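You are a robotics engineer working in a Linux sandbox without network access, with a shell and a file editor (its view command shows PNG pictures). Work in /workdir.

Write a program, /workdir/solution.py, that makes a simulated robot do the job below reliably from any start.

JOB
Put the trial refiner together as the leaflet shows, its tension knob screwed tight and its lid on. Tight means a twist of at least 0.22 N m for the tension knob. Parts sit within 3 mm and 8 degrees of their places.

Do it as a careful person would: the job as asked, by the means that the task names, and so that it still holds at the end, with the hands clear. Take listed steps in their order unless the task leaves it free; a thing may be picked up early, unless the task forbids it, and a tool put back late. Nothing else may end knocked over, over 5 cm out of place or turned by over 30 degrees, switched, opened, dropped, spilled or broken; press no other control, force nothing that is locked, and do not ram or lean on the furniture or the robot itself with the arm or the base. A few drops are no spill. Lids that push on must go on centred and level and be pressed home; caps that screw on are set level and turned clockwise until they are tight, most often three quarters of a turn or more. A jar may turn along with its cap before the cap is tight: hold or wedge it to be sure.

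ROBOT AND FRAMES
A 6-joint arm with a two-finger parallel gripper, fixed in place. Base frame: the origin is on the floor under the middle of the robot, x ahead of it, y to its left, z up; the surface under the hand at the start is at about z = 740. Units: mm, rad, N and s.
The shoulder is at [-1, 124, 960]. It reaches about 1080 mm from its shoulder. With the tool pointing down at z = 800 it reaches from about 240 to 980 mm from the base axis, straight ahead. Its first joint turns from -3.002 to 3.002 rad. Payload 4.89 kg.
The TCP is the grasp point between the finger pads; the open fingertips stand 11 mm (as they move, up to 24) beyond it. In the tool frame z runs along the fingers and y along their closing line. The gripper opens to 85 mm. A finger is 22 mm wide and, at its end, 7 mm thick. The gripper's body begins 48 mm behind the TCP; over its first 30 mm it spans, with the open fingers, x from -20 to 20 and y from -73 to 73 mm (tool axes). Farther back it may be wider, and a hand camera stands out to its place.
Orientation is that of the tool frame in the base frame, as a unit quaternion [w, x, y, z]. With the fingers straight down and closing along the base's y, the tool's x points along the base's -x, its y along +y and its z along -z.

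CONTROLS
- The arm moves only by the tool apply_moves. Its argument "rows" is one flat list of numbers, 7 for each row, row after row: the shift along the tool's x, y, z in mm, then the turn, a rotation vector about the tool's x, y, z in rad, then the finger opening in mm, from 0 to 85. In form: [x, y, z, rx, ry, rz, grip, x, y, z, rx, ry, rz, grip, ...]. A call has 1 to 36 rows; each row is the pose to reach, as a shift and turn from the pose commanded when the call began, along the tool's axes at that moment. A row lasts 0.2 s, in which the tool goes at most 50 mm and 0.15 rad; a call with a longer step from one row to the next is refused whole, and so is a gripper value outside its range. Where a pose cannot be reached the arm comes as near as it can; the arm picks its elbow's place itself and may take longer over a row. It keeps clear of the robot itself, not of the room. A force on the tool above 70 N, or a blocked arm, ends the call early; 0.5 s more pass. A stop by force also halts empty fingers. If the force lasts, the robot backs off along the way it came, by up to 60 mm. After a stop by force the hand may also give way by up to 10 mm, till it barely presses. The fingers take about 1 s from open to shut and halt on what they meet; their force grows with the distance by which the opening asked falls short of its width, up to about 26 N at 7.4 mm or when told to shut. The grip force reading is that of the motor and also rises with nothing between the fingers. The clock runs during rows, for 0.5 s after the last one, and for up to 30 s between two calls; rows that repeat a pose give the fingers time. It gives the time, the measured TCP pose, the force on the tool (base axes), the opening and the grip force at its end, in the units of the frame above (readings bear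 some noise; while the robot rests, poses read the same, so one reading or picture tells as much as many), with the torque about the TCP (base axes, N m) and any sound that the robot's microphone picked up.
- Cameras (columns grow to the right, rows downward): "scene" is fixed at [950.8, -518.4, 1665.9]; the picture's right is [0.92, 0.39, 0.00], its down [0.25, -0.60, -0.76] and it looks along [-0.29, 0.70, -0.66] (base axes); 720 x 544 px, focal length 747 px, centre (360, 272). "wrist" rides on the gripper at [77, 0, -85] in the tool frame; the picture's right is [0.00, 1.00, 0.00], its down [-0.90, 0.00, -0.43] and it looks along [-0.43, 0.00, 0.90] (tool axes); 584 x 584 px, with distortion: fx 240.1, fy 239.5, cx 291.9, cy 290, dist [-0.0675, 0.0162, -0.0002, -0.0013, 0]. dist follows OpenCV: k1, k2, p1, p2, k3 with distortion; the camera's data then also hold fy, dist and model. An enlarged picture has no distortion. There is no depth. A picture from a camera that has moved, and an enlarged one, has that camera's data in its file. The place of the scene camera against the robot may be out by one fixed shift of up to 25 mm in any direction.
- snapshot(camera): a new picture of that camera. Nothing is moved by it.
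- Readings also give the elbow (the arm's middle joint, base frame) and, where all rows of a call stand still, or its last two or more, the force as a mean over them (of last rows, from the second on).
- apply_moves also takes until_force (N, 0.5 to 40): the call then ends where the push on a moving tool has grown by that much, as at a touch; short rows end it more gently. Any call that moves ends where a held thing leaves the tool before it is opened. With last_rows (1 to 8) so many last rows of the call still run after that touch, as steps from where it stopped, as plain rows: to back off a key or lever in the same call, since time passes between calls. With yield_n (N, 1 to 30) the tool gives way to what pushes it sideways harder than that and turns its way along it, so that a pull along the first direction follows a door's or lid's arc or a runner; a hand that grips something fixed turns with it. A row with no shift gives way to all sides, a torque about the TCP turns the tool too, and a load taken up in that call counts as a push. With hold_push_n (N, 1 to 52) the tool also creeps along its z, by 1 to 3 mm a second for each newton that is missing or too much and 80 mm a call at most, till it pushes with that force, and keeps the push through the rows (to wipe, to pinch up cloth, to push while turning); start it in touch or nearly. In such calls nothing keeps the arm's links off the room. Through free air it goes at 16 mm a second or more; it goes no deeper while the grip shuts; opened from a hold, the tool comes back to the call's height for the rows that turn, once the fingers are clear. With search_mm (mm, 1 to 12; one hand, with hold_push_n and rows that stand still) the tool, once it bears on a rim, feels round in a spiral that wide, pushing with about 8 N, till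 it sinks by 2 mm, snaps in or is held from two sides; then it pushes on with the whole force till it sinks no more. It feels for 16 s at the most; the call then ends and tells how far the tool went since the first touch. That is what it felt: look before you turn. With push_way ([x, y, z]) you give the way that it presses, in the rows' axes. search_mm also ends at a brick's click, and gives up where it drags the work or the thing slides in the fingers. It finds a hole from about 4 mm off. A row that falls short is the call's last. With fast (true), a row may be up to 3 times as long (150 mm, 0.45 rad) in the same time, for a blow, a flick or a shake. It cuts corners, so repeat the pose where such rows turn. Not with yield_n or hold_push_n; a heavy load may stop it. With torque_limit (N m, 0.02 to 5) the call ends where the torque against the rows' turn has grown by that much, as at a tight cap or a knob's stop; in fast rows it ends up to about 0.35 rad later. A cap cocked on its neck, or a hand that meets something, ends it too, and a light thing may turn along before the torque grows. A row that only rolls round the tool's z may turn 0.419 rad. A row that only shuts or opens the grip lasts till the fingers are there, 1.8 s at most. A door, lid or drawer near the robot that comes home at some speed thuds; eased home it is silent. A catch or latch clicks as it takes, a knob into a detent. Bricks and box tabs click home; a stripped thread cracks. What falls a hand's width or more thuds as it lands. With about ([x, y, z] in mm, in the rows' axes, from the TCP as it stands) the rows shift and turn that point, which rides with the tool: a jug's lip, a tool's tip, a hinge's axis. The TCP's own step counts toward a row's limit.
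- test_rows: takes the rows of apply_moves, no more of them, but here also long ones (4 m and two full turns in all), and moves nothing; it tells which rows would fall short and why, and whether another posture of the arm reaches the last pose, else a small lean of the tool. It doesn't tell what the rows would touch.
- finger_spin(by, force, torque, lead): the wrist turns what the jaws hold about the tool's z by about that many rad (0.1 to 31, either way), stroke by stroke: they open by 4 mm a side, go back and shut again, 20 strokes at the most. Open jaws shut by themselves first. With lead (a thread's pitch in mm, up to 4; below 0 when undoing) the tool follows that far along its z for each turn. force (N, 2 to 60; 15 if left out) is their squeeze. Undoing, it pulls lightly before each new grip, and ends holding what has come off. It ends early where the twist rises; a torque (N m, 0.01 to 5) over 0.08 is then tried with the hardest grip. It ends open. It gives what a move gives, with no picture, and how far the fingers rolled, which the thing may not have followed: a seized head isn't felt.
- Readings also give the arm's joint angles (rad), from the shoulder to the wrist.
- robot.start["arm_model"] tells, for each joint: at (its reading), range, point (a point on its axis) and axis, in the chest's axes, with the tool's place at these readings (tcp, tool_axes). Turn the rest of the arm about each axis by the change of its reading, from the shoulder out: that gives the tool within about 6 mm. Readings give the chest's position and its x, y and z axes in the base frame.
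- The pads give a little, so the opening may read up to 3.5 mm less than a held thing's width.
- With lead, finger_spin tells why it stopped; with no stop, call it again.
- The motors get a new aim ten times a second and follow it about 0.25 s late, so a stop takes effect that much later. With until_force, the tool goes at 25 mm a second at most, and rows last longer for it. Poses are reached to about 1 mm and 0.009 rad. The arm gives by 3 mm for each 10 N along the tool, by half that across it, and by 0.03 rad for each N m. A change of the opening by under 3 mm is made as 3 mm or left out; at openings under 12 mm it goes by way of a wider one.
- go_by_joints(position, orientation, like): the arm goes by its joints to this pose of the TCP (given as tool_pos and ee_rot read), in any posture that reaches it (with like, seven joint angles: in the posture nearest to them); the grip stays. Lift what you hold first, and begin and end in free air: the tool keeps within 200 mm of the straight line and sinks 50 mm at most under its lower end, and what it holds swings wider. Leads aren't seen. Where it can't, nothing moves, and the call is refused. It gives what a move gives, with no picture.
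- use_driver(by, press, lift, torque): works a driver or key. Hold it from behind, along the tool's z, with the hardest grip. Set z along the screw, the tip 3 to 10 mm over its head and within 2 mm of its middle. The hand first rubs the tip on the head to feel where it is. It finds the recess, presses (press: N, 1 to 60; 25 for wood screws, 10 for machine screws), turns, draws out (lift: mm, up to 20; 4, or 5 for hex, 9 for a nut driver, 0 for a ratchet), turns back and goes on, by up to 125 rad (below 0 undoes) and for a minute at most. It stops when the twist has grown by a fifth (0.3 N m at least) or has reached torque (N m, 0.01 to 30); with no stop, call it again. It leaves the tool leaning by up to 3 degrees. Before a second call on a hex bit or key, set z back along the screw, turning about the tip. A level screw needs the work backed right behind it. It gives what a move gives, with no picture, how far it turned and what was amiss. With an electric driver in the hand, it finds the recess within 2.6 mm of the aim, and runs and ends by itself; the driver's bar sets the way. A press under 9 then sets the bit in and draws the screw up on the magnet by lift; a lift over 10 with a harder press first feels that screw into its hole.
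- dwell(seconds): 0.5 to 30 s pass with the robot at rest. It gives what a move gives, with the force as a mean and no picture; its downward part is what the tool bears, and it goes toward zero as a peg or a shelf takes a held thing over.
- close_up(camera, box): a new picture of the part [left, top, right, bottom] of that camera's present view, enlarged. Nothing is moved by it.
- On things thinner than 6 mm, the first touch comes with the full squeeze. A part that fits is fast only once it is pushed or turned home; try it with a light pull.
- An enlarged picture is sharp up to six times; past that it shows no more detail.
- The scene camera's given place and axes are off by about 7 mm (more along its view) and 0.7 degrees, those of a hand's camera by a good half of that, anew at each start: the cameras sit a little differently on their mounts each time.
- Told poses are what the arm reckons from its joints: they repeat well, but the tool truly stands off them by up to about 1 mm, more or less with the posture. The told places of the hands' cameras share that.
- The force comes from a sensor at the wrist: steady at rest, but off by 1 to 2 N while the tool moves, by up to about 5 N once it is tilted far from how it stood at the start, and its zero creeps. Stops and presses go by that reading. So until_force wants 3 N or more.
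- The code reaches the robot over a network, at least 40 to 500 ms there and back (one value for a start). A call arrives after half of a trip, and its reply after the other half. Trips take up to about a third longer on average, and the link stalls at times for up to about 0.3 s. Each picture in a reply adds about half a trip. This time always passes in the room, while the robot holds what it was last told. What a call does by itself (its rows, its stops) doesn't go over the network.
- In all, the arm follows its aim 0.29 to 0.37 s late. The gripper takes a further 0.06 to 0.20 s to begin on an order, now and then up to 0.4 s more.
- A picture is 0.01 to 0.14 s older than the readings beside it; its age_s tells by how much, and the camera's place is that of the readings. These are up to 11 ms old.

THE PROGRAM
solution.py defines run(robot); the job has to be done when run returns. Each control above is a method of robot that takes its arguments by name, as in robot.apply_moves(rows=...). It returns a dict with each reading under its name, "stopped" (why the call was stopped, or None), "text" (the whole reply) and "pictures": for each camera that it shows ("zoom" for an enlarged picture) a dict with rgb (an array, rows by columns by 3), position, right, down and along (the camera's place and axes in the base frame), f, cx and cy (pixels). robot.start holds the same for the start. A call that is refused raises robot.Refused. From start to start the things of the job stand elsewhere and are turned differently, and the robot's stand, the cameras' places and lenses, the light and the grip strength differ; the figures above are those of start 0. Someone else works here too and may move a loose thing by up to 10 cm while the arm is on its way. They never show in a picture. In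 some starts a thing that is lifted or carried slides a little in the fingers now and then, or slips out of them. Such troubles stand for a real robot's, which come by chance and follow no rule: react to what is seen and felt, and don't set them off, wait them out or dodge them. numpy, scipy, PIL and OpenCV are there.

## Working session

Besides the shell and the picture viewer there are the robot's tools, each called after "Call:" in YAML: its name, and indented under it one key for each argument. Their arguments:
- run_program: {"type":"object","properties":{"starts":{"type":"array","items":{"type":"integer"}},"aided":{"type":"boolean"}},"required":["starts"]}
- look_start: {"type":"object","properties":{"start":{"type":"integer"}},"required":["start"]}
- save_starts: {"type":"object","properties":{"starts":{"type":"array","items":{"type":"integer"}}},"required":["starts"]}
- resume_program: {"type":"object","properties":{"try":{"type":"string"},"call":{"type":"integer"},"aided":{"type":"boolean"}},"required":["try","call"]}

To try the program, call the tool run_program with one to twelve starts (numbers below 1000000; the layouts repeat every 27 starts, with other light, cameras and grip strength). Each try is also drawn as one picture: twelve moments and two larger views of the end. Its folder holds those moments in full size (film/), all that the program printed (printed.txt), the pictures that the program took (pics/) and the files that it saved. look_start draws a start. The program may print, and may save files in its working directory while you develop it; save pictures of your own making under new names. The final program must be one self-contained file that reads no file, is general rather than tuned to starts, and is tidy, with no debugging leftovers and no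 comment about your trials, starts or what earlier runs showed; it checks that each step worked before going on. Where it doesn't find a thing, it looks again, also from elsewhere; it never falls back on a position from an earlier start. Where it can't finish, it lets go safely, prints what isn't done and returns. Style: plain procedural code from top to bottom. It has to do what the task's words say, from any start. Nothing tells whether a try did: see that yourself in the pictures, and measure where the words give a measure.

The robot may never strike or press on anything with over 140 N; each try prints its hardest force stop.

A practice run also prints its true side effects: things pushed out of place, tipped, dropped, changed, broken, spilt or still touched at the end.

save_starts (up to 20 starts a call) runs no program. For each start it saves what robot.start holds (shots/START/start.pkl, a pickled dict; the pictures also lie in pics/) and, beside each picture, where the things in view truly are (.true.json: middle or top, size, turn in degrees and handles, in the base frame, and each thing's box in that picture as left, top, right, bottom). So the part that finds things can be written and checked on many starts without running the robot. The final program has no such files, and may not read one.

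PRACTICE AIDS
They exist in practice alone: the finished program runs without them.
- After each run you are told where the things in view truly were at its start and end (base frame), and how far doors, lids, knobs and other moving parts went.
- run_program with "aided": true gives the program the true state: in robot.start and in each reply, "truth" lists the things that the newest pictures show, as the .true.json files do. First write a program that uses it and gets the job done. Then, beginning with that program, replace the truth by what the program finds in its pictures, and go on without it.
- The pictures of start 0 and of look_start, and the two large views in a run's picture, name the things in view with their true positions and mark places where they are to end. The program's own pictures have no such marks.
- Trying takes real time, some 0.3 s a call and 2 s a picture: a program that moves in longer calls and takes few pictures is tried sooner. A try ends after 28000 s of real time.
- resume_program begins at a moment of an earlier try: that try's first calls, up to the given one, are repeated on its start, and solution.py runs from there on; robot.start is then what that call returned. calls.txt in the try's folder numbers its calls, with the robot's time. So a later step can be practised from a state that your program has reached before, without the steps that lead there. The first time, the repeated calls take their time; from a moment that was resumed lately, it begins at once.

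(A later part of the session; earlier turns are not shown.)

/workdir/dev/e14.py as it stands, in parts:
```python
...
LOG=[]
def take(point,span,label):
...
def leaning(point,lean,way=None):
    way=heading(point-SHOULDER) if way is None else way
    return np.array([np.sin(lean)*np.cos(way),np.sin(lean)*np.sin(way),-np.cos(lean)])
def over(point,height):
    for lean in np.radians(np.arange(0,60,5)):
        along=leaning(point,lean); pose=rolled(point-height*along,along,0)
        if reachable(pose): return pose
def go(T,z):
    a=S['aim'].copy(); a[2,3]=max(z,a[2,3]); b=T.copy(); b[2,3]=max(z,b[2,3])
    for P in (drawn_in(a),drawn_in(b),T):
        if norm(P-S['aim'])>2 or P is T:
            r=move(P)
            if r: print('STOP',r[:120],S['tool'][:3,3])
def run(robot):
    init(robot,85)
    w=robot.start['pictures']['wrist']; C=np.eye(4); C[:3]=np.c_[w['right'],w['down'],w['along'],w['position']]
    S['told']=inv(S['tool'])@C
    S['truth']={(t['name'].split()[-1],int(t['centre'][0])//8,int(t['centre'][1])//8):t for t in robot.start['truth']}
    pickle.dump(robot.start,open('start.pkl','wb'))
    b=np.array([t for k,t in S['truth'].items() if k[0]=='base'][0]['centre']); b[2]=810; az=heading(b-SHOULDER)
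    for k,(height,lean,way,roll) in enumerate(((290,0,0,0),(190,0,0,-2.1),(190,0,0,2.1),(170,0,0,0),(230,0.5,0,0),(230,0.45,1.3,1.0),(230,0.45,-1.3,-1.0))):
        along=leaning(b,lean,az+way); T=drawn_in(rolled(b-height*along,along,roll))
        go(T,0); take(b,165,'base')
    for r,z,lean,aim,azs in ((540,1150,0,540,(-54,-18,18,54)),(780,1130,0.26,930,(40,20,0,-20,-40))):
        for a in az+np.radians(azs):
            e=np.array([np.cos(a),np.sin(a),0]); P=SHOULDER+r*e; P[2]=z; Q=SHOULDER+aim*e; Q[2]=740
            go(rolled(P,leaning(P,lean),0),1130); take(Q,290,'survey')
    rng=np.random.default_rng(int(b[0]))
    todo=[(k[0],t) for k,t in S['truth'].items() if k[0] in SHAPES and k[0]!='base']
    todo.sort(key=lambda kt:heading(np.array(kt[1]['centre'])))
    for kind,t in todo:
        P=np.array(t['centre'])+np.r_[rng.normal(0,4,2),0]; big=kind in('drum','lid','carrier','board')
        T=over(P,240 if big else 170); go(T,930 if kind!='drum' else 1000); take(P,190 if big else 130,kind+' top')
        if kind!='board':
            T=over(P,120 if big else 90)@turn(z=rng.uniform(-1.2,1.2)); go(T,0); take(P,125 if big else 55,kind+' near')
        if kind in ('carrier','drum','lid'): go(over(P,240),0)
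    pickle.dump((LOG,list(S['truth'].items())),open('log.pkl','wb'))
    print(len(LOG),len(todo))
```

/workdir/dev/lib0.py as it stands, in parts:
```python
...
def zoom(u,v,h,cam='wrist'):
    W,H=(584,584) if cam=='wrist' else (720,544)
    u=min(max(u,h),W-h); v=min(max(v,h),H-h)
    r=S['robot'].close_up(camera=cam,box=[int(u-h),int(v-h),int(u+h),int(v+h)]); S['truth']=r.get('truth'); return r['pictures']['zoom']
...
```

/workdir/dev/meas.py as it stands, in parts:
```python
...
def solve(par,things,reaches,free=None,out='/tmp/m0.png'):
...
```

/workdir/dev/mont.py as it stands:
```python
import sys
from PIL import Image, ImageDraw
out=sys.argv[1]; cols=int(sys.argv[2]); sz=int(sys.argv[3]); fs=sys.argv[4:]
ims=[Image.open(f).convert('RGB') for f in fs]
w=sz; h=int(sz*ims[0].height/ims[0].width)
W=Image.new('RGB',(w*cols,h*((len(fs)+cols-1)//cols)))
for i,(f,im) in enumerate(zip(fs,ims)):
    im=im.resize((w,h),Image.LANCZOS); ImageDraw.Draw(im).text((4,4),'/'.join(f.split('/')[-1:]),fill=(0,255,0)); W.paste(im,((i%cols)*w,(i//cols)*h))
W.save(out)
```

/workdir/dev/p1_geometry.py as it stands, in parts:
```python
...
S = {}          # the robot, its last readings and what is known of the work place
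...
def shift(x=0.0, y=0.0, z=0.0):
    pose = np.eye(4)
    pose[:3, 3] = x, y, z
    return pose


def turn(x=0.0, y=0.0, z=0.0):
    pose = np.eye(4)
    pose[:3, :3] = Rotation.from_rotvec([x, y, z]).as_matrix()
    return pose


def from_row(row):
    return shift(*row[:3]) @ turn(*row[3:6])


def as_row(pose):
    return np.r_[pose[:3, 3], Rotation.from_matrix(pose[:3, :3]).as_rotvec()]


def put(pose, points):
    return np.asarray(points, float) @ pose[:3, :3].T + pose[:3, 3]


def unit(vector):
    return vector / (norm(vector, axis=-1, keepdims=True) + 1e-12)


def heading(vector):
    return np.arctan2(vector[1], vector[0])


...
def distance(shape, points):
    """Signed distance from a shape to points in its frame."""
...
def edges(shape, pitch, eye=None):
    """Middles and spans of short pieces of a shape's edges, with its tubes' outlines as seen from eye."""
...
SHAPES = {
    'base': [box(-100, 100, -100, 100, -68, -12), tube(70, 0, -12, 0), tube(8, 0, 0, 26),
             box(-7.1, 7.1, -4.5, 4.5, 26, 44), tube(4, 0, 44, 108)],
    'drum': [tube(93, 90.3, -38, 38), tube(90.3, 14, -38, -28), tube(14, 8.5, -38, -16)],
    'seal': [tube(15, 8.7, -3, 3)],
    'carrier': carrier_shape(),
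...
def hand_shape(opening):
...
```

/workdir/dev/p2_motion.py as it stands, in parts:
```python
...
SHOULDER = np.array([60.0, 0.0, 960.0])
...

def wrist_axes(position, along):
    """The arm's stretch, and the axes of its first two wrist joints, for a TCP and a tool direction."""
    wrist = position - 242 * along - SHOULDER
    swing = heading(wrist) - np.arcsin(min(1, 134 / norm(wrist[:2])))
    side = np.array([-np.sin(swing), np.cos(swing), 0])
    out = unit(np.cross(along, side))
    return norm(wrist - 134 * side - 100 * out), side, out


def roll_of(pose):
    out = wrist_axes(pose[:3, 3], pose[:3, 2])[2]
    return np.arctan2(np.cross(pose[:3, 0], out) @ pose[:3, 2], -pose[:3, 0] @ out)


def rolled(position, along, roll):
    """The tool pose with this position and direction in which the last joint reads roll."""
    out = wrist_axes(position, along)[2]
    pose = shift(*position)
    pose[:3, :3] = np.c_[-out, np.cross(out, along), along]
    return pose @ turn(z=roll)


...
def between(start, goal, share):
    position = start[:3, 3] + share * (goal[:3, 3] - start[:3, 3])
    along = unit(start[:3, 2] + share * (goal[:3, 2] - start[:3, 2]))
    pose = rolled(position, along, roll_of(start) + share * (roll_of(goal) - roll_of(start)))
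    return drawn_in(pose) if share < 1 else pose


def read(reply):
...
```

Call:
run_program:
  starts: [32,34]
  aided: true

```text
start 32: the program ran to its end; ended at 159 s after 141 calls; force stops 0; side effects: none; picture: runs/018_start32/film.png
truly, at the start (base frame, mm): trial refiner base middle [463.0, 533.0, 829.0], turned -48.0 degrees; refiner drum middle [241.0, 642.0, 778.0], turned -39.0 degrees; spindle seal middle [92.0, 846.0, 743.0], turned -70.0 degrees; stone carrier middle [543.0, 324.0, 749.0], turned -49.0 degrees; granite roller middle [660.0, 484.0, 778.0], turned -45.0 degrees; drum wiper middle [697.0, 245.0, 746.0], turned -167.0 degrees; granite roller middle [653.0, 608.0, 770.0], turned 155.0 degrees; drum wiper middle [676.0, 370.0, 749.0], turned 45.0 degrees; pressure block middle [787.0, 190.0, 747.0], turned -101.0 degrees; tension spring middle [57.0, 750.0, 753.0], turned 59.0 degrees; spring collar middle [602.0, 203.0, 744.0], turned -152.0 degrees; drum lid middle [412.0, 797.0, 754.0], turned -49.0 degrees; tension knob middle [201.0, 906.0, 755.0], turned 122.0 degrees
truly, at the end (base frame, mm): trial refiner base middle [463.0, 533.0, 829.0], turned -48.0 degrees; refiner drum middle [241.0, 642.0, 778.0], turned -39.0 degrees; spindle seal middle [92.0, 846.0, 743.0], turned -70.0 degrees; stone carrier middle [543.0, 324.0, 749.0], turned -49.0 degrees; granite roller middle [660.0, 484.0, 778.0], turned -45.0 degrees; drum wiper middle [697.0, 245.0, 746.0], turned -167.0 degrees; granite roller middle [653.0, 608.0, 770.0], turned 155.0 degrees; drum wiper middle [676.0, 370.0, 749.0], turned 45.0 degrees; pressure block middle [787.0, 190.0, 747.0], turned -101.0 degrees; tension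 spring middle [57.0, 750.0, 753.0], turned 59.0 degrees; spring collar middle [602.0, 203.0, 744.0], turned -152.0 degrees; drum lid middle [412.0, 797.0, 754.0], turned -49.0 degrees; tension knob middle [201.0, 906.0, 755.0], turned 122.0 degrees
41 13

start 34: the program ran to its end; ended at 194 s after 141 calls; force stops 0; side effects: none; picture: runs/018_start34/film.png
truly, at the start (base frame, mm): trial refiner base middle [869.0, 7.0, 829.0], turned 95.0 degrees; refiner drum middle [657.0, 237.0, 778.0], turned 180.0 degrees; spindle seal middle [673.0, 395.0, 743.0], turned 56.0 degrees; stone carrier middle [656.0, -180.0, 749.0], turned 171.0 degrees; granite roller middle [1024.0, -450.0, 770.0], turned -148.0 degrees; drum wiper middle [961.0, -180.0, 746.0], turned -110.0 degrees; granite roller middle [1027.0, -332.0, 770.0], turned -84.0 degrees; drum wiper middle [586.0, -342.0, 746.0], turned 172.0 degrees; pressure block middle [657.0, -361.0, 747.0], turned -109.0 degrees; tension spring middle [759.0, 360.0, 753.0], turned 37.0 degrees; spring collar middle [814.0, -518.0, 744.0], turned -123.0 degrees; drum lid middle [893.0, 313.0, 754.0], turned 98.0 degrees; tension knob middle [643.0, 505.0, 755.0], turned -175.0 degrees
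truly, at the end (base frame, mm): trial refiner base middle [869.0, 7.0, 829.0], turned 95.0 degrees; refiner drum middle [657.0, 237.0, 778.0], turned 180.0 degrees; spindle seal middle [673.0, 395.0, 743.0], turned 56.0 degrees; stone carrier middle [656.0, -180.0, 749.0], turned 171.0 degrees; granite roller middle [1024.0, -450.0, 770.0], turned -148.0 degrees; drum wiper middle [961.0, -180.0, 746.0], turned -110.0 degrees; granite roller middle [1027.0, -332.0, 770.0], turned -84.0 degrees; drum wiper middle [586.0, -342.0, 746.0], turned 172.0 degrees; pressure block middle [657.0, -361.0, 747.0], turned -109.0 degrees; tension spring middle [759.0, 360.0, 753.0], turned 37.0 degrees; spring collar middle [814.0, -518.0, 744.0], turned -123.0 degrees; drum lid middle [893.0, 313.0, 754.0], turned 98.0 degrees; tension knob middle [643.0, 505.0, 755.0], turned -175.0 degrees
41 13
```

```bash
cd /workdir; ls runs/018_start34/pics | head -5; ls runs/018_start34/pics/*zoom.png | wc -l; python dev/mont.py /tmp/m.png 6 320 $(ls runs/018_start34/pics/*zoom.png | head -18)
```

```text
000_scene.json
000_scene.png
000_wrist.json
000_wrist.png
003_zoom.json
41
```

View /tmp/m.png

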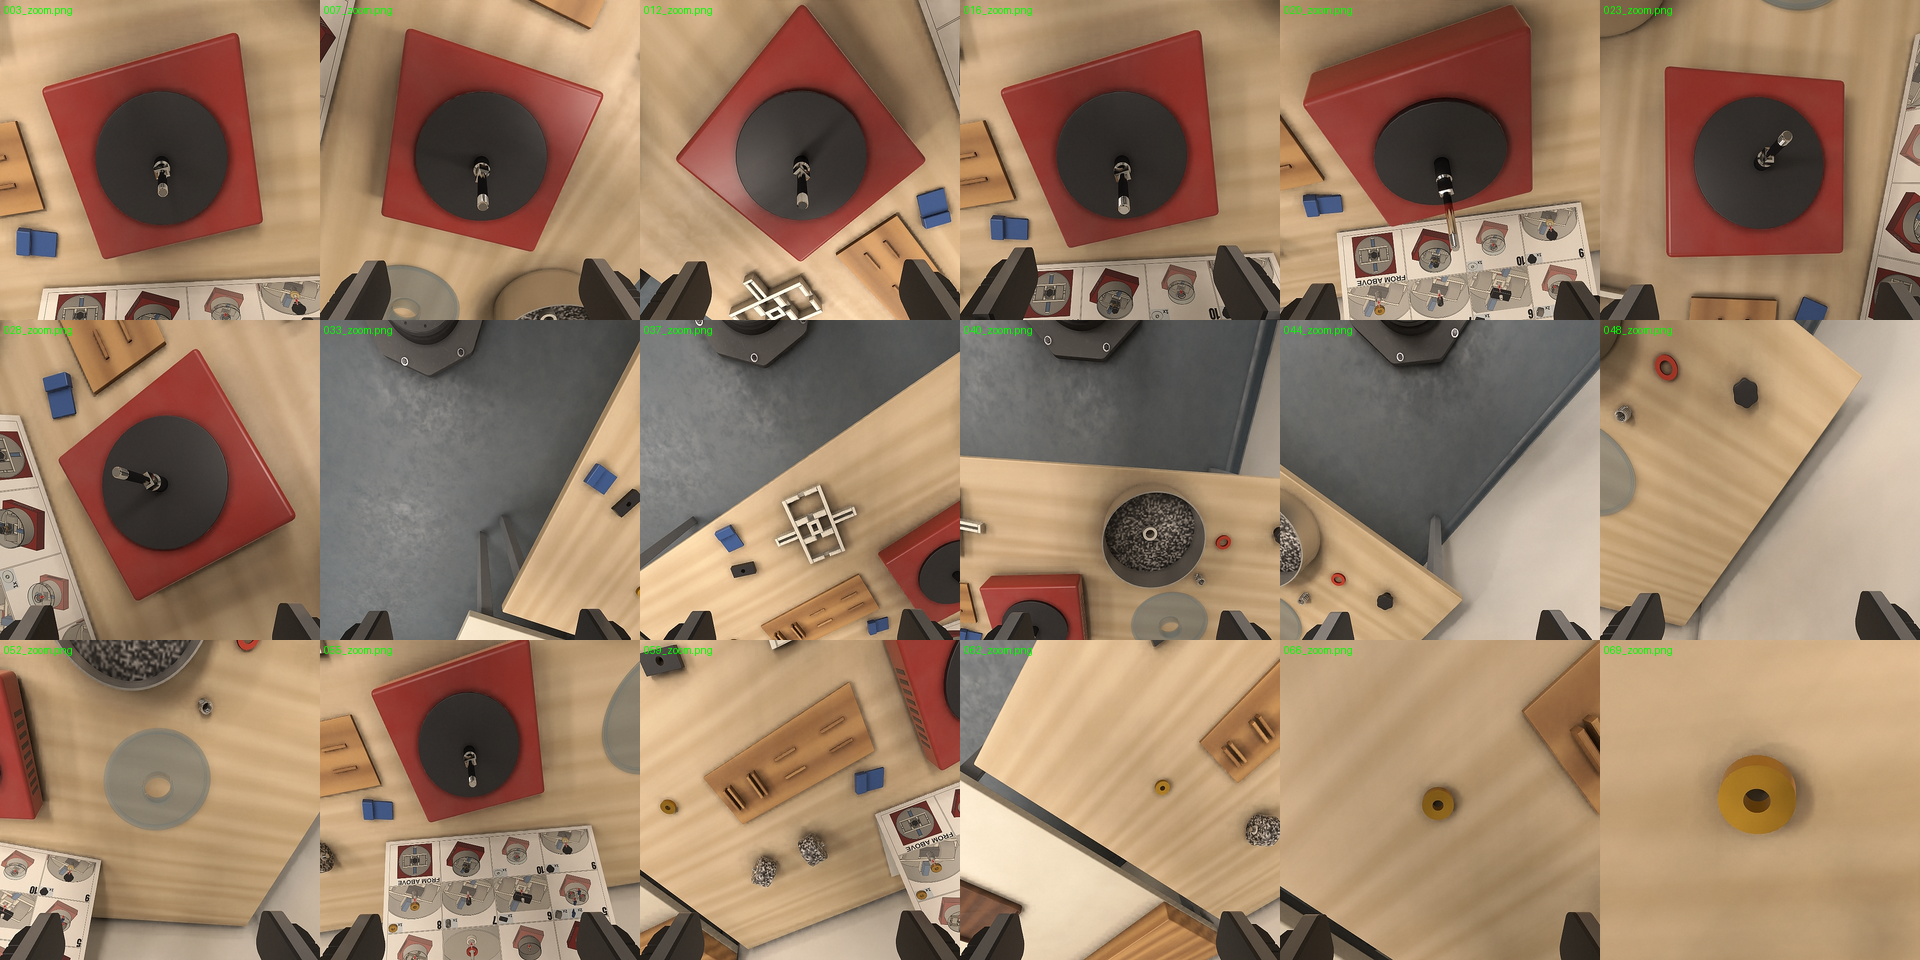

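```bash
cd /workdir; python - <<'E'
s=open('dev/e14.py').read()
a=s.index("    for r,z,lean,aim,azs"); b=s.index("    rng=")
s=s[:a]+'''    F=shift(b[0],b[1],740)@turn(z=heading(b))
    for x,y in [(-120,y) for y in (-450,-150,150,450)]+[(170,y) for y in (450,150,-150,-450)]:
        Q=put(F,[x,y,0]); go(over(Q,400),1080); take(Q,270,'survey')
'''+s[b:]
s=s.replace("    pickle.dump((LOG","""    go(over(b,250),1060); T0=S['aim']; res=[]
    for i in range(40):
        r,a=rng.uniform(330,650),az+rng.uniform(-0.6,0.6); P=SHOULDER+[r*np.cos(a),r*np.sin(a),0]; P[2]=rng.uniform(760,1080)
        T=rolled(P,leaning(P,rng.uniform(0,0.9),a+np.pi+rng.normal(0,1)),rng.uniform(-2.8,2.8))
        rows=[float(v) for k in range(1,7) for v in [*as_row(inv(T0)@between(T0,T,k/6)),85]]
        try: res.append((T,robot.test_rows(rows=rows)['text']))
        except robot.Refused as e: res.append((T,'refused '+str(e)))
    pickle.dump(res,open('reach.pkl','wb'))
    pickle.dump((LOG""")
open('dev/e14.py','w').write(s)
E
cat dev/p1_geometry.py dev/p2_motion.py dev/lib2.py dev/e14.py > solution.py
```

```text
(no output)
```

Call:
run_program:
  starts: [31,35,39,41,42,44,47,50,53,61]
  aided: true

```text
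start 31: the program ran to its end; ended at 173 s after 181 calls; force stops 0; side effects: none; picture: runs/019_start31/film.png
truly, at the start (base frame, mm): trial refiner base middle [759.0, -75.0, 829.0], turned -97.0 degrees; refiner drum middle [675.0, 186.0, 778.0], turned -86.0 degrees; spindle seal middle [657.0, 381.0, 743.0], turned -27.0 degrees; stone carrier middle [679.0, -293.0, 749.0], turned -92.0 degrees; granite roller middle [937.0, -20.0, 770.0], turned 15.0 degrees; drum wiper middle [807.0, -312.0, 754.0], turned 99.0 degrees; granite roller middle [761.0, -448.0, 770.0], turned -23.0 degrees; drum wiper middle [960.0, -295.0, 746.0], turned -13.0 degrees; pressure block middle [648.0, -510.0, 747.0], turned 6.0 degrees; tension spring middle [579.0, 378.0, 753.0], turned 65.0 degrees; spring collar middle [573.0, -434.0, 744.0], turned 173.0 degrees; drum lid middle [895.0, 184.0, 754.0], turned -87.0 degrees; tension knob middle [821.0, 391.0, 755.0], turned -1.0 degrees
truly, at the end (base frame, mm): trial refiner base middle [759.0, -75.0, 829.0], turned -97.0 degrees; refiner drum middle [675.0, 186.0, 778.0], turned -86.0 degrees; spindle seal middle [657.0, 381.0, 743.0], turned -27.0 degrees; stone carrier middle [679.0, -293.0, 749.0], turned -92.0 degrees; granite roller middle [937.0, -20.0, 770.0], turned 15.0 degrees; drum wiper middle [807.0, -312.0, 754.0], turned 99.0 degrees; granite roller middle [761.0, -448.0, 770.0], turned -23.0 degrees; drum wiper middle [960.0, -295.0, 746.0], turned -13.0 degrees; pressure block middle [648.0, -510.0, 747.0], turned 6.0 degrees; tension spring middle [579.0, 378.0, 753.0], turned 65.0 degrees; spring collar middle [573.0, -434.0, 744.0], turned 173.0 degrees; drum lid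 middle [895.0, 184.0, 754.0], turned -87.0 degrees; tension knob middle [821.0, 391.0, 755.0], turned -1.0 degrees; draining board middle [860.0, -340.0, 752.0], turned -90.0 degrees; leaflet middle [1120.0, -139.0, 873.0], turned -89.0 degrees
40 13

start 35: the program ran to its end; ended at 175 s after 180 calls; force stops 0; side effects: none; picture: runs/019_start35/film.png
truly, at the start (base frame, mm): trial refiner base middle [483.0, -384.0, 829.0], turned -45.0 degrees; refiner drum middle [554.0, -119.0, 778.0], turned -130.0 degrees; spindle seal middle [619.0, 55.0, 743.0], turned 144.0 degrees; stone carrier middle [226.0, -419.0, 749.0], turned -135.0 degrees; granite roller middle [107.0, -486.0, 770.0], turned 49.0 degrees; drum wiper middle [401.0, -686.0, 746.0], turned -156.0 degrees; granite roller middle [207.0, -745.0, 770.0], turned 39.0 degrees; drum wiper middle [234.0, -613.0, 752.0], turned -9.0 degrees; pressure block middle [148.0, -595.0, 747.0], turned -22.0 degrees; tension spring middle [707.0, -83.0, 753.0], turned -118.0 degrees; spring collar middle [76.0, -606.0, 744.0], turned 82.0 degrees; drum lid middle [689.0, -293.0, 754.0], turned 135.0 degrees; tension knob middle [894.0, -221.0, 755.0], turned 160.0 degrees
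truly, at the end (base frame, mm): trial refiner base middle [483.0, -384.0, 829.0], turned -45.0 degrees; refiner drum middle [554.0, -119.0, 778.0], turned -130.0 degrees; spindle seal middle [619.0, 55.0, 743.0], turned 144.0 degrees; stone carrier middle [226.0, -419.0, 749.0], turned -135.0 degrees; granite roller middle [107.0, -486.0, 770.0], turned 49.0 degrees; drum wiper middle [401.0, -686.0, 746.0], turned -156.0 degrees; granite roller middle [207.0, -745.0, 770.0], turned 39.0 degrees; drum wiper middle [234.0, -613.0, 752.0], turned -9.0 degrees; pressure block middle [148.0, -595.0, 747.0], turned -22.0 degrees; tension spring middle [707.0, -83.0, 753.0], turned -118.0 degrees; spring collar middle [76.0, -606.0, 744.0], turned 82.0 degrees; drum lid middle [689.0, -293.0, 754.0], turned 135.0 degrees; tension knob middle [894.0, -221.0, 755.0], turned 160.0 degrees; leaflet middle [705.0, -628.0, 873.0], turned -142.0 degrees; draining board middle [332.0, -601.0, 752.0], turned -135.0 degrees
40 13

start 39: the program ran to its end; ended at 203 s after 181 calls; force stops 0; side effects: none; picture: runs/019_start39/film.png
truly, at the start (base frame, mm): trial refiner base middle [588.0, 490.0, 829.0], turned -54.0 degrees; refiner drum middle [362.0, 597.0, 778.0], turned -42.0 degrees; spindle seal middle [225.0, 859.0, 743.0], turned -26.0 degrees; stone carrier middle [671.0, 262.0, 749.0], turned -32.0 degrees; granite roller middle [846.0, 512.0, 770.0], turned 39.0 degrees; drum wiper middle [861.0, 292.0, 754.0], turned 150.0 degrees; granite roller middle [884.0, 178.0, 770.0], turned -155.0 degrees; drum wiper middle [895.0, 401.0, 754.0], turned -64.0 degrees; pressure block middle [790.0, 161.0, 747.0], turned 87.0 degrees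; tension spring middle [369.0, 814.0, 753.0], turned 91.0 degrees; spring collar middle [838.0, 218.0, 744.0], turned 154.0 degrees; drum lid middle [528.0, 766.0, 754.0], turned -36.0 degrees; tension knob middle [267.0, 715.0, 755.0], turned 142.0 degrees
truly, at the end (base frame, mm): trial refiner base middle [588.0, 490.0, 829.0], turned -54.0 degrees; refiner drum middle [362.0, 597.0, 778.0], turned -42.0 degrees; spindle seal middle [225.0, 859.0, 743.0], turned -26.0 degrees; stone carrier middle [671.0, 262.0, 749.0], turned -32.0 degrees; granite roller middle [846.0, 512.0, 770.0], turned 39.0 degrees; drum wiper middle [861.0, 292.0, 754.0], turned 150.0 degrees; granite roller middle [884.0, 178.0, 770.0], turned -155.0 degrees; drum wiper middle [895.0, 401.0, 754.0], turned -64.0 degrees; pressure block middle [790.0, 161.0, 747.0], turned 87.0 degrees; tension spring middle [369.0, 814.0, 753.0], turned 91.0 degrees; spring collar middle [838.0, 218.0, 744.0], turned 154.0 degrees; drum lid middle [528.0, 766.0, 754.0], turned -36.0 degrees; tension knob middle [267.0, 715.0, 755.0], turned 142.0 degrees; draining board middle [848.0, 368.0, 752.0], turned -45.0 degrees
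40 13

start 41: the program ran to its end; ended at 163 s after 181 calls; force stops 0; side effects: none; picture: runs/019_start41/film.png
truly, at the start (base frame, mm): trial refiner base middle [449.0, 484.0, 829.0], turned 38.0 degrees; refiner drum middle [199.0, 598.0, 778.0], turned -39.0 degrees; spindle seal middle [32.0, 753.0, 743.0], turned 144.0 degrees; stone carrier middle [545.0, 258.0, 749.0], turned -51.0 degrees; granite roller middle [596.0, 119.0, 770.0], turned -143.0 degrees; drum wiper middle [900.0, 245.0, 746.0], turned -132.0 degrees; granite roller middle [751.0, 234.0, 766.0], turned -135.0 degrees; drum wiper middle [722.0, 56.0, 746.0], turned 72.0 degrees; pressure block middle [698.0, 185.0, 747.0], turned -59.0 degrees; tension spring middle [248.0, 823.0, 753.0], turned -173.0 degrees; spring collar middle [757.0, 111.0, 744.0], turned 137.0 degrees; drum lid middle [376.0, 745.0, 754.0], turned -40.0 degrees; tension knob middle [273.0, 892.0, 755.0], turned -177.0 degrees
truly, at the end (base frame, mm): trial refiner base middle [449.0, 484.0, 829.0], turned 38.0 degrees; refiner drum middle [199.0, 598.0, 778.0], turned -39.0 degrees; spindle seal middle [32.0, 753.0, 743.0], turned 144.0 degrees; stone carrier middle [545.0, 258.0, 749.0], turned -51.0 degrees; granite roller middle [596.0, 119.0, 770.0], turned -143.0 degrees; drum wiper middle [900.0, 245.0, 746.0], turned -132.0 degrees; granite roller middle [751.0, 234.0, 766.0], turned -135.0 degrees; drum wiper middle [722.0, 56.0, 746.0], turned 72.0 degrees; pressure block middle [698.0, 185.0, 747.0], turned -59.0 degrees; tension spring middle [248.0, 823.0, 753.0], turned -173.0 degrees; spring collar middle [757.0, 111.0, 744.0], turned 137.0 degrees;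 drum lid middle [376.0, 745.0, 754.0], turned -40.0 degrees; tension knob middle [273.0, 892.0, 755.0], turned -177.0 degrees; leaflet middle [735.0, 711.0, 873.0], turned -47.0 degrees; draining board middle [743.0, 380.0, 752.0], turned -40.0 degrees
40 13

start 42: the program ran to its end; ended at 170 s after 181 calls; force stops 0; side effects: none; picture: runs/019_start42/film.png
truly, at the start (base frame, mm): trial refiner base middle [643.0, 468.0, 829.0], turned 133.0 degrees; refiner drum middle [371.0, 561.0, 778.0], turned -143.0 degrees; spindle seal middle [396.0, 838.0, 743.0], turned 51.0 degrees; stone carrier middle [701.0, 231.0, 749.0], turned -47.0 degrees; granite roller middle [919.0, 453.0, 770.0], turned 171.0 degrees; drum wiper middle [972.0, 135.0, 746.0], turned 123.0 degrees; granite roller middle [786.0, 110.0, 770.0], turned 54.0 degrees; drum wiper middle [999.0, 367.0, 746.0], turned -167.0 degrees; pressure block middle [892.0, 156.0, 747.0], turned -168.0 degrees; spring collar middle [875.0, 22.0, 744.0], turned 37.0 degrees; drum lid middle [565.0, 708.0, 754.0], turned -45.0 degrees; tension knob middle [298.0, 768.0, 755.0], turned 23.0 degrees
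truly, at the end (base frame, mm): trial refiner base middle [643.0, 468.0, 829.0], turned 133.0 degrees; refiner drum middle [371.0, 561.0, 778.0], turned -143.0 degrees; spindle seal middle [396.0, 838.0, 743.0], turned 51.0 degrees; stone carrier middle [701.0, 231.0, 749.0], turned -47.0 degrees; granite roller middle [919.0, 453.0, 770.0], turned 171.0 degrees; drum wiper middle [972.0, 135.0, 746.0], turned 123.0 degrees; granite roller middle [786.0, 110.0, 770.0], turned 54.0 degrees; drum wiper middle [999.0, 367.0, 746.0], turned -167.0 degrees; pressure block middle [892.0, 156.0, 747.0], turned -168.0 degrees; spring collar middle [875.0, 22.0, 744.0], turned 37.0 degrees; drum lid middle [565.0, 708.0, 754.0], turned -45.0 degrees; tension knob middle [298.0, 768.0, 755.0], turned 23.0 degrees; leaflet middle [881.0, 694.0, 873.0], turned -47.0 degrees; draining board middle [884.0, 333.0, 752.0], turned -45.0 degrees
40 13

start 44: the program ran to its end; ended at 249 s after 181 calls; force stops 0; side effects: none; picture: runs/019_start44/film.png
truly, at the start (base frame, mm): trial refiner base middle [518.0, -601.0, 829.0], turned -139.0 degrees; refiner drum middle [562.0, -331.0, 778.0], turned -134.0 degrees; spindle seal middle [840.0, -322.0, 743.0], turned -79.0 degrees; stone carrier middle [271.0, -633.0, 749.0], turned 44.0 degrees; granite roller middle [198.0, -782.0, 770.0], turned -74.0 degrees; drum wiper middle [440.0, -824.0, 746.0], turned -50.0 degrees; granite roller middle [381.0, -491.0, 770.0], turned -176.0 degrees; drum wiper middle [347.0, -891.0, 752.0], turned 135.0 degrees; pressure block middle [155.0, -900.0, 747.0], turned -152.0 degrees; tension spring middle [625.0, -170.0, 753.0], turned -14.0 degrees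; spring collar middle [81.0, -657.0, 744.0], turned -142.0 degrees; drum lid middle [746.0, -467.0, 754.0], turned -129.0 degrees
truly, at the end (base frame, mm): trial refiner base middle [518.0, -601.0, 829.0], turned -139.0 degrees; refiner drum middle [562.0, -331.0, 778.0], turned -134.0 degrees; spindle seal middle [840.0, -322.0, 743.0], turned -79.0 degrees; stone carrier middle [271.0, -633.0, 749.0], turned 44.0 degrees; granite roller middle [198.0, -782.0, 770.0], turned -74.0 degrees; drum wiper middle [440.0, -824.0, 746.0], turned -50.0 degrees; granite roller middle [381.0, -491.0, 770.0], turned -176.0 degrees; drum wiper middle [347.0, -891.0, 752.0], turned 135.0 degrees; pressure block middle [155.0, -900.0, 747.0], turned -152.0 degrees; tension spring middle [625.0, -170.0, 753.0], turned -14.0 degrees; spring collar middle [81.0, -657.0, 744.0], turned -142.0 degrees; drum lid middle [746.0, -467.0, 754.0], turned -129.0 degrees; tension knob middle [654.0, -237.0, 755.0], turned -43.0 degrees; leaflet middle [665.0, -864.0, 873.0], turned -141.0 degrees; draining board middle [332.0, -813.0, 752.0], turned -135.0 degrees
40 13

start 47: the program ran to its end; ended at 196 s after 181 calls; force stops 0; side effects: none; picture: runs/019_start47/film.png
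truly, at the start (base frame, mm): trial refiner base middle [531.0, -456.0, 829.0], turned 134.0 degrees; refiner drum middle [666.0, -281.0, 778.0], turned -129.0 degrees; spindle seal middle [943.0, -374.0, 743.0], turned -157.0 degrees; stone carrier middle [308.0, -596.0, 749.0], turned -57.0 degrees; granite roller middle [208.0, -810.0, 770.0], turned 122.0 degrees; drum wiper middle [142.0, -692.0, 746.0], turned 159.0 degrees; granite roller middle [488.0, -884.0, 770.0], turned -166.0 degrees; drum wiper middle [323.0, -779.0, 753.0], turned 55.0 degrees; pressure block middle [238.0, -713.0, 747.0], turned 135.0 degrees; tension spring middle [903.0, -187.0, 753.0], turned 22.0 degrees; spring collar middle [277.0, -877.0, 744.0], turned 96.0 degrees; drum lid middle [825.0, -491.0, 754.0], turned -136.0 degrees; tension knob middle [757.0, -142.0, 755.0], turned -10.0 degrees; draining board middle [432.0, -719.0, 752.0], turned -132.0 degrees
truly, at the end (base frame, mm): trial refiner base middle [531.0, -456.0, 829.0], turned 134.0 degrees; refiner drum middle [666.0, -281.0, 778.0], turned -129.0 degrees; spindle seal middle [943.0, -374.0, 743.0], turned -157.0 degrees; stone carrier middle [308.0, -596.0, 749.0], turned -57.0 degrees; granite roller middle [208.0, -810.0, 770.0], turned 122.0 degrees; drum wiper middle [142.0, -692.0, 746.0], turned 159.0 degrees; granite roller middle [488.0, -884.0, 770.0], turned -166.0 degrees; drum wiper middle [323.0, -779.0, 753.0], turned 55.0 degrees; pressure block middle [238.0, -713.0, 747.0], turned 135.0 degrees; tension spring middle [903.0, -187.0, 753.0], turned 22.0 degrees; spring collar middle [277.0, -877.0, 744.0], turned 96.0 degrees; drum lid middle [825.0, -491.0, 754.0], turned -136.0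 degrees; tension knob middle [757.0, -142.0, 755.0], turned -10.0 degrees; draining board middle [432.0, -719.0, 752.0], turned -132.0 degrees
40 13

start 50: the program ran to its end; ended at 243 s after 181 calls; force stops 0; side effects: none; picture: runs/019_start50/film.png
truly, at the start (base frame, mm): trial refiner base middle [426.0, -515.0, 829.0], turned -54.0 degrees; refiner drum middle [594.0, -315.0, 778.0], turned -43.0 degrees; spindle seal middle [691.0, -145.0, 743.0], turned -44.0 degrees; stone carrier middle [215.0, -627.0, 749.0], turned -131.0 degrees; granite roller middle [519.0, -664.0, 770.0], turned -171.0 degrees; drum wiper middle [66.0, -674.0, 746.0], turned -23.0 degrees; granite roller middle [227.0, -829.0, 778.0], turned 141.0 degrees; drum wiper middle [341.0, -706.0, 750.0], turned -46.0 degrees; pressure block middle [97.0, -823.0, 747.0], turned -163.0 degrees; tension spring middle [867.0, -351.0, 753.0], turned 11.0 degrees; spring collar middle [132.0, -707.0, 744.0], turned -58.0 degrees; drum lid middle [751.0, -556.0, 754.0], turned -123.0 degrees; tension knob middle [788.0, -225.0, 755.0], turned 175.0 degrees; draining board middle [321.0, -807.0, 752.0], turned -136.0 degrees
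truly, at the end (base frame, mm): trial refiner base middle [426.0, -515.0, 829.0], turned -54.0 degrees; refiner drum middle [594.0, -315.0, 778.0], turned -43.0 degrees; spindle seal middle [691.0, -145.0, 743.0], turned -44.0 degrees; stone carrier middle [215.0, -627.0, 749.0], turned -131.0 degrees; granite roller middle [519.0, -664.0, 770.0], turned -171.0 degrees; drum wiper middle [66.0, -674.0, 746.0], turned -23.0 degrees; granite roller middle [227.0, -829.0, 778.0], turned 141.0 degrees; drum wiper middle [341.0, -706.0, 750.0], turned -46.0 degrees; pressure block middle [97.0, -823.0, 747.0], turned -163.0 degrees; tension spring middle [867.0, -351.0, 753.0], turned 11.0 degrees; spring collar middle [132.0, -707.0, 744.0], turned -58.0 degrees; drum lid middle [751.0, -556.0, 754.0], turned -123.0 degrees; tension knob middle [788.0, -225.0, 755.0], turned 175.0 degrees; draining board middle [321.0, -807.0, 752.0], turned -136.0 degrees
40 13

start 53: the program ran to its end; ended at 200 s after 181 calls; force stops 0; side effects: none; picture: runs/019_start53/film.png
truly, at the start (base frame, mm): trial refiner base middle [484.0, 343.0, 829.0], turned -48.0 degrees; refiner drum middle [238.0, 417.0, 778.0], turned -50.0 degrees; spindle seal middle [259.0, 644.0, 743.0], turned -17.0 degrees; stone carrier middle [564.0, 89.0, 749.0], turned -31.0 degrees; granite roller middle [658.0, 390.0, 770.0], turned 148.0 degrees; drum wiper middle [704.0, -62.0, 750.0], turned 154.0 degrees; granite roller middle [894.0, 295.0, 770.0], turned 128.0 degrees; drum wiper middle [747.0, 34.0, 746.0], turned 119.0 degrees; pressure block middle [848.0, -8.0, 747.0], turned -55.0 degrees; tension spring middle [308.0, 676.0, 753.0], turned -138.0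 degrees; spring collar middle [694.0, -51.0, 744.0], turned -94.0 degrees; drum lid middle [397.0, 572.0, 754.0], turned -43.0 degrees; tension knob middle [53.0, 560.0, 755.0], turned 122.0 degrees; draining board middle [742.0, 191.0, 752.0], turned -45.0 degrees
truly, at the end (base frame, mm): trial refiner base middle [484.0, 343.0, 829.0], turned -48.0 degrees; refiner drum middle [238.0, 417.0, 778.0], turned -50.0 degrees; spindle seal middle [259.0, 644.0, 743.0], turned -17.0 degrees; stone carrier middle [564.0, 89.0, 749.0], turned -31.0 degrees; granite roller middle [658.0, 390.0, 770.0], turned 148.0 degrees; drum wiper middle [704.0, -62.0, 750.0], turned 154.0 degrees; granite roller middle [894.0, 295.0, 770.0], turned 128.0 degrees; drum wiper middle [747.0, 34.0, 746.0], turned 119.0 degrees; pressure block middle [848.0, -8.0, 747.0], turned -55.0 degrees; tension spring middle [308.0, 676.0, 753.0], turned -138.0 degrees; spring collar middle [694.0, -51.0, 744.0], turned -94.0 degrees; drum lid middle [397.0, 572.0, 754.0], turned -43.0 degrees; tension knob middle [53.0, 560.0, 755.0], turned 122.0 degrees; leaflet middle [723.0, 621.0, 873.0], turned -48.0 degrees; draining board middle [742.0, 191.0, 752.0], turned -45.0 degrees
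40 13

start 61: the program ran to its end; ended at 167 s after 181 calls; force stops 0; side effects: none; picture: runs/019_start61/film.png
truly, at the start (base frame, mm): trial refiner base middle [869.0, 7.0, 829.0], turned 95.0 degrees; refiner drum middle [657.0, 237.0, 778.0], turned 180.0 degrees; spindle seal middle [673.0, 395.0, 743.0], turned 56.0 degrees; stone carrier middle [656.0, -180.0, 749.0], turned 171.0 degrees; granite roller middle [1024.0, -450.0, 770.0], turned -148.0 degrees; drum wiper middle [961.0, -180.0, 746.0], turned -110.0 degrees; granite roller middle [1027.0, -332.0, 770.0], turned -84.0 degrees; drum wiper middle [586.0, -342.0, 746.0], turned 172.0 degrees; pressure block middle [657.0, -361.0, 747.0], turned -109.0 degrees; tension spring middle [759.0, 360.0, 753.0], turned 37.0 degrees; spring collar middle [814.0, -518.0, 744.0], turned -123.0 degrees; drum lid middle [893.0, 313.0, 754.0], turned 98.0 degrees; tension knob middle [643.0, 505.0, 755.0], turned -175.0 degrees
truly, at the end (base frame, mm): trial refiner base middle [869.0, 7.0, 829.0], turned 95.0 degrees; refiner drum middle [657.0, 237.0, 778.0], turned 180.0 degrees; spindle seal middle [673.0, 395.0, 743.0], turned 56.0 degrees; stone carrier middle [656.0, -180.0, 749.0], turned 171.0 degrees; granite roller middle [1024.0, -450.0, 770.0], turned -148.0 degrees; drum wiper middle [961.0, -180.0, 746.0], turned -110.0 degrees; granite roller middle [1027.0, -332.0, 770.0], turned -84.0 degrees; drum wiper middle [586.0, -342.0, 746.0], turned 172.0 degrees; pressure block middle [657.0, -361.0, 747.0], turned -109.0 degrees; tension spring middle [759.0, 360.0, 753.0], turned 37.0 degrees; spring collar middle [814.0, -518.0, 744.0], turned -123.0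 degrees; drum lid middle [893.0, 313.0, 754.0], turned 98.0 degrees; tension knob middle [643.0, 505.0, 755.0], turned -175.0 degrees; leaflet middle [1153.0, 3.0, 873.0], turned -97.0 degrees; draining board middle [860.0, -290.0, 752.0], turned -90.0 degrees
40 13
```

```bash
cd /workdir; cat > dev/data.py <<'E'
import pickle,glob,cv2,numpy as np
def runs(): return sorted(glob.glob('/workdir/runs/01[89]_start*'))
def load(run):
    log,truth=pickle.load(open(run+'/log.pkl','rb')); files=sorted(glob.glob(run+'/pics/*zoom.png'))
    for p,f in zip(log,files): p['rgb']=cv2.imread(f)[:,:,::-1].copy(); p['file']=f
    return log,[(k[0],t) for k,t in truth],pickle.load(open(run+'/start.pkl','rb'))
E
cat dev/p1_geometry.py dev/p2_motion.py > /tmp/core.py; cd /tmp; python - <<'E'
import sys; sys.path.insert(0,'/workdir/dev')
from core import *
import pickle,glob,re,collections
rows=[]
for f in glob.glob('/workdir/runs/019*/reach.pkl'):
    for T,t in pickle.load(open(f,'rb')):
        st,side,out=wrist_axes(T[:3,3],T[:3,2]); w=T[:3,3]-242*T[:3,2]
        rows.append((st,norm((w-SHOULDER)[:2]),side@T[:3,2],roll_of(T),T[2,3],t))
print(collections.Counter(re.sub(r'[-\d.]+','#',r[-1])[:90] for r in rows).most_common(8))
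for r in sorted(rows,key=lambda r:r[0]):
    if 'short' in r[-1] and (r[0]>330 or 'body' not in r[-1]): print(np.round(r[:5],2),r[-1][:110].replace('\n',' '))
ok=np.array([r[:5] for r in rows if 'short' not in r[-1]]); print(np.sort(ok[:,0])[:20].round(),len(ok))
E
```

```text
[('every row is in reach', 395), ('would fall short: row # (row #: joint # at its end (# is at the shoulder); short by # mm a', 3), ("would fall short: row # (row #: the arm would meet the robot's body; short by # mm and # r", 2)]
[3.81770e+02 3.44290e+02 2.00000e-02 1.70000e+00 1.03373e+03] would fall short: row 6 (row 6: the arm would meet the robot's body; short by 16.0 mm and 0.087 rad; no clear 
[4.95880e+02 4.88790e+02 1.10000e-01 2.55000e+00 1.03075e+03] would fall short: row 6 (row 6: joint 6 at its end (1 is at the shoulder); short by 8.0 mm and 0.681 rad; anot
[5.3020e+02 5.9602e+02 5.2000e-01 2.7500e+00 9.1190e+02] would fall short: row 6 (row 6: joint 6 at its end (1 is at the shoulder); short by 4.0 mm and 0.436 rad; anot
[6.1389e+02 6.5400e+02 2.2000e-01 2.7100e+00 9.4836e+02] would fall short: row 6 (row 6: joint 6 at its end (1 is at the shoulder); short by 9.0 mm and 0.541 rad; anot
[174. 200. 236. 239. 262. 263. 269. 272. 273. 275. 277. 281. 294. 294.
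 297. 306. 307. 308. 314. 314.] 395
```

```bash
cd /workdir
cat > dev/p3a_fit.py <<'E'


# ---------------------------------------------------------------- measuring in pictures

def adopt(picture):
    """Add the camera's pose, corrected as far as it is known, and the hand's place to a picture."""
    pose = np.eye(4)
    pose[:3] = np.c_[picture['right'], picture['down'], picture['along'], picture['position']]
    return dict(picture, pose=pose, tone=np.sqrt(picture['rgb'].astype(np.float32) + 10), hand=[])


def pixels(picture, points):
    q = put(inv(picture['pose']), points)
    return picture['f'] * q[..., :2] / np.maximum(q[..., 2:], 1) + [picture['cx'], picture['cy']]


def on_level(picture, pixel, level):
    """Where the ray through a pixel meets a level plane."""
    ray = picture['pose'][:3, :3] @ [pixel[0] - picture['cx'], pixel[1] - picture['cy'], picture['f']]
    return picture['pose'][:3, 3] + ray * (level - picture['pose'][2, 3]) / min(ray[2], -1)


def sample(image, spots):
    flat = spots.reshape(len(spots), -1, 2).astype(np.float32)
    found = cv2.remap(image, flat, None, cv2.INTER_LINEAR, borderMode=cv2.BORDER_REPLICATE)
    return found.reshape(spots.shape[:-1] + image.shape[2:])


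def radius(shape):
    return max(norm(np.abs(centre) + (size if form == 'box' else [size[0], 0, size[2]])) for form, centre, size in shape)


def visible_edges(picture, shape, pose, screens):
    """The pieces of a shape's edges that neither it, the hand nor the screens hide."""
    eye = picture['pose'][:3, 3]
    points, spans = edges(shape, np.clip(radius(shape) / 14, 1.5, 6), put(inv(pose), eye))
    keep = np.arange(len(points))
    for other, place in [(shape, pose)] + picture['hand'] + list(screens):
        start = put(inv(place) @ pose, points[keep])
        rays = start[:, None] + unit(put(inv(place), eye) - start)[:, None] * np.geomspace(0.8, 110, 30)[:, None]
        keep = keep[distance(other, rays).min(1) > (-0.15 if other is shape else 0.3)]
    return points[keep], spans[keep]


def nearest_edges(picture, points, spans, reach):
    """For each edge piece: the picture's normal to it, the way in mm to an edge within reach, and its weight."""
    middle = pixels(picture, points)
    along = pixels(picture, points + spans) - middle
    normal = unit(along[:, ::-1] * [1, -1])
    scale = picture['f'] / np.median(put(inv(picture['pose']), points)[:, 2])
    step = max(0.5, reach * scale / 10)
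    spots = (middle[:, None, None] + normal[:, None, None] * step * np.arange(-11, 12)[:, None, None]
             + along[:, None, None] * np.linspace(-0.5, 0.5, 5)[:, None])
    tones = sample(cv2.GaussianBlur(picture['tone'], (0, 0), max(0.7, 0.7 * step)), spots).mean(2)
    slope = norm(tones[:, 2:] - tones[:, :-2], axis=2)
    peak = (slope[:, 1:-1] >= slope[:, 2:]) & (slope[:, 1:-1] >= slope[:, :-2])
    best = np.argmax(slope[:, 1:-1] * peak * np.exp(-0.5 * (np.arange(-9, 10) / 6) ** 2), 1) + 1
    before, top, after = (slope[np.arange(len(best)), best + k] for k in (-1, 0, 1))
    way = (best - 10 + np.clip(0.5 * (before - after) / (before - 2 * top + after - 1e-6), -0.5, 0.5)) * step / scale
    inside = ((middle > 4) & (middle < np.array(picture['rgb'].shape[1::-1]) - 5)).all(1)
    usable = inside & (norm(along, axis=1) > 0.25 * scale * norm(spans, axis=1))
    return normal[usable], way[usable], (np.clip(top / 0.6 - 0.15, 0, 1) * peak.any(1))[usable], points[usable]


def fit(shape, pose, pictures, spread, reaches=(4, 2, 1), screens=(), axes=np.eye(3), calibrate=False):
    """Bring a shape's edges onto those in the pictures.

    spread tells how far the pose may be off, as shifts along and turns about the given axes. With calibrate
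    the hand camera's mount is corrected too. Returns the pose and the share of the edges that were found.
    """
    stiffness = 1 / np.r_[spread, np.array([8, 8, 15, 0.02, 0.02, 0.02]) * (1 if calibrate else 1e-6)] ** 2
    moved, support = np.zeros(12), 0.0
    for level, reach in enumerate(reaches):
        if level % 2 == 0:
            outlines = [visible_edges(picture, shape, pose, screens) for picture in pictures]
        for _ in range(2):
            rows, ways, weights = [], [], []
            for picture, (points, spans) in zip(pictures, outlines):
                if len(points) < 8:
                    continue
                normal, way, weight, points = nearest_edges(picture, put(pose, points), spans @ pose[:3, :3].T, reach)
                q = put(inv(picture['pose']), points)
                push = np.c_[normal, -(normal * q[:, :2]).sum(1) / q[:, 2]]
                world = push @ picture['pose'][:3, :3].T
                rows.append(np.c_[world @ axes, np.cross(points - pose[:3, 3], world) @ axes, -push, np.cross(push, q)])
                ways.append(way)
                weights.append(weight)
            if sum(map(len, ways)) < 8:
                return pose, 0.0
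            rows, ways, weights = np.vstack(rows), np.hstack(ways), np.hstack(weights)
            change = np.zeros(12)
            for width in reach * np.array([0.6, 0.4, 0.25, 0.15, 0.15]) + 0.1:
                trust = weights / (1 + ((ways - rows @ change) / width) ** 2) / (3 * width) ** 2
                change = np.linalg.solve(rows.T * trust @ rows + np.diag(stiffness),
                                         rows.T * trust @ ways - stiffness * moved)
            moved += change
            pose = shift(*pose[:3, 3] + axes @ change[:3]) @ turn(*axes @ change[3:6]) @ shift(*-pose[:3, 3]) @ pose
            support = np.mean(weights * (np.abs(ways - rows @ change) < 0.5))
            if calibrate:
                S['mount'] = S['mount'] @ from_row(change[6:])
                for picture in pictures:
                    picture['pose'] = picture['pose'] @ from_row(change[6:])
    return pose, support
E
cat > dev/build.sh <<'E'
#!/bin/bash
cd /workdir; cat dev/p1_geometry.py dev/p2_motion.py dev/p3a_fit.py dev/p3b_find.py dev/p4_task.py 2>/dev/null > dev/core.py
E
chmod +x dev/build.sh; dev/build.sh
cat > dev/t1.py <<'E'
from core import *
import data,time,pickle
np.set_printoptions(precision=2,suppress=True,linewidth=170)
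def prep(p):
    q=adopt(p); q['pose']=q['pose']@S['mount']; q['hand']=[(hand_shape(p['width'])[5:],p['tool'])]; return q
if __name__=='__main__':
  out={}
  for run in data.runs():
    log,truth,start=data.load(run); S['mount']=np.eye(4)
    t=[t for k,t in truth if k=='base'][0]
    B=shift(*t['centre'][:2],810)@turn(z=np.radians(t['yaw']))
    P=[prep(p) for p in log if p['label']=='base']; t0=time.time()
    B1,s=fit(SHAPES['base'],shift(3,-3)@B,P,[20,20,3,.003,.003,.1],(12,8,5,3,2,1,1),calibrate=True)
    m=as_row(S['mount']); d=as_row(inv(B)@B1)
    each=[fit(SHAPES['base'],B1,[p],[3,3,3,1e-4,1e-4,.01],(1,1)) for p in P]
    e=np.array([as_row(inv(B1)@a)[:3] for a,_ in each])
    print(run[-7:],'%.2f'%s,m[:3],np.degrees(m[3:]),'base',(B1-B)[:3,3],np.degrees(d[3:]),'scatter',e.std(0),'%.1fs'%(time.time()-t0))
    out[run]=(S['mount'],B1)
  pickle.dump(out,open('/workdir/dev/cal.pkl','wb'))
E
cd dev; python t1.py
```

```text
start32 0.76 [ 4.25 -2.25 -1.85] [-0.28  0.16 -0.54] base [-0.05  0.42 -0.77] [ 0.03 -0.16  0.65] scatter [0.06 0.14 0.24] 0.9s
start34 0.78 [-2.34 -1.34  3.23] [-0.26  0.21  0.56] base [-0.76  0.59 -1.03] [ 0.05  0.07 -0.15] scatter [0.17 0.15 0.48] 0.9s
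start31 0.77 [4.19 3.3  7.88] [-0.23  0.3   0.06] base [-1.36  0.65 -0.82] [-0.13  0.01  0.32] scatter [0.1  0.19 0.4 ] 0.8s
start35 0.79 [2.19 1.89 0.55] [0.13 0.12 0.09] base [ 1.24 -0.67 -0.38] [-0.03 -0.01 -0.43] scatter [0.07 0.08 0.31] 0.8s
start39 0.74 [-2.99  0.95 -5.19] [0.16 0.22 0.33] base [ 0.56  0.59 -0.41] [-0.05 -0.03  0.3 ] scatter [0.2  0.1  0.45] 0.8s
start41 0.76 [-1.87  2.78 -4.5 ] [-0.25  0.44  0.73] base [-0.17 -1.56 -0.35] [-0.01  0.15 -0.58] scatter [0.17 0.12 0.37] 0.8s
start42 0.75 [ 1.21 -0.75 -2.37] [-0.01 -0.44  0.11] base [-0.14  0.03  0.15] [ 0.12  0.05 -0.62] scatter [0.14 0.19 0.47] 0.8s
start44 0.80 [-3.29  2.39  6.03] [ 0.27  0.16 -0.03] base [ 0.39 -0.65 -0.45] [ 0.01 -0.12 -0.43] scatter [0.07 0.13 0.32] 0.8s
start47 0.77 [ 1.27  0.93 -4.76] [-0.18  0.09 -0.21] base [ 0.84 -1.01 -0.24] [-0.02 -0.02  0.28] scatter [0.37 0.11 0.31] 0.8s
start50 0.76 [0.   0.18 3.79] [-0.16  0.32  0.07] base [ 0.09  0.71 -0.18] [-0.06  0.07 -0.03] scatter [0.34 0.08 0.34] 0.8s
start53 0.77 [-0.81 -3.17 -7.79] [0.13 0.18 0.22] base [ 0.02 -0.4  -0.41] [-0.15  0.02 -0.  ] scatter [0.12 0.19 0.39] 0.8s
start61 0.79 [-1.85  1.34 -3.91] [0.09 0.42 0.13] base [-0.69  0.06 -0.05] [ 0.02  0.1  -0.07] scatter [0.11 0.12 0.29] 0.8s
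```

```bash
cd /workdir/dev; cat > t2.py <<'E'
from t1 import *
cal=pickle.load(open('cal.pkl','rb')); tiles=[]
for run in data.runs()[2:10]:
    log,truth,start=data.load(run); S['mount'],B=cal[run]
    P=[prep(p) for p in log if p['label'] in('base','survey')]
    row=[]
    for k in range(4):
        F=B@turn(z=k*np.pi/2)
        y,z=np.meshgrid(np.arange(-100,100,0.5),np.arange(-10,-72,-0.5)); pts=put(F,np.dstack([0*y+100,y,z]))
        best=None
        for p in P:
            uv=pixels(p,pts); ins=((uv>0)&(uv<583)).all(-1).mean()
            e=put(inv(F),p['pose'][:3,3])-[100,0,-40]; q=unit(e)[0]*ins
            if best is None or q>best[0]: best=(q,sample(p['rgb'],uv),p['label'])
        im=best[1][:,:,::-1].copy(); cv2.putText(im,'%.2f %s'%(best[0],best[2]),(3,12),0,0.45,(0,255,0)); row.append(im)
    tiles.append(np.hstack(row))
cv2.imwrite('/tmp/m.png',np.vstack(tiles))
E
python t2.py
```

```text
(no output)
```

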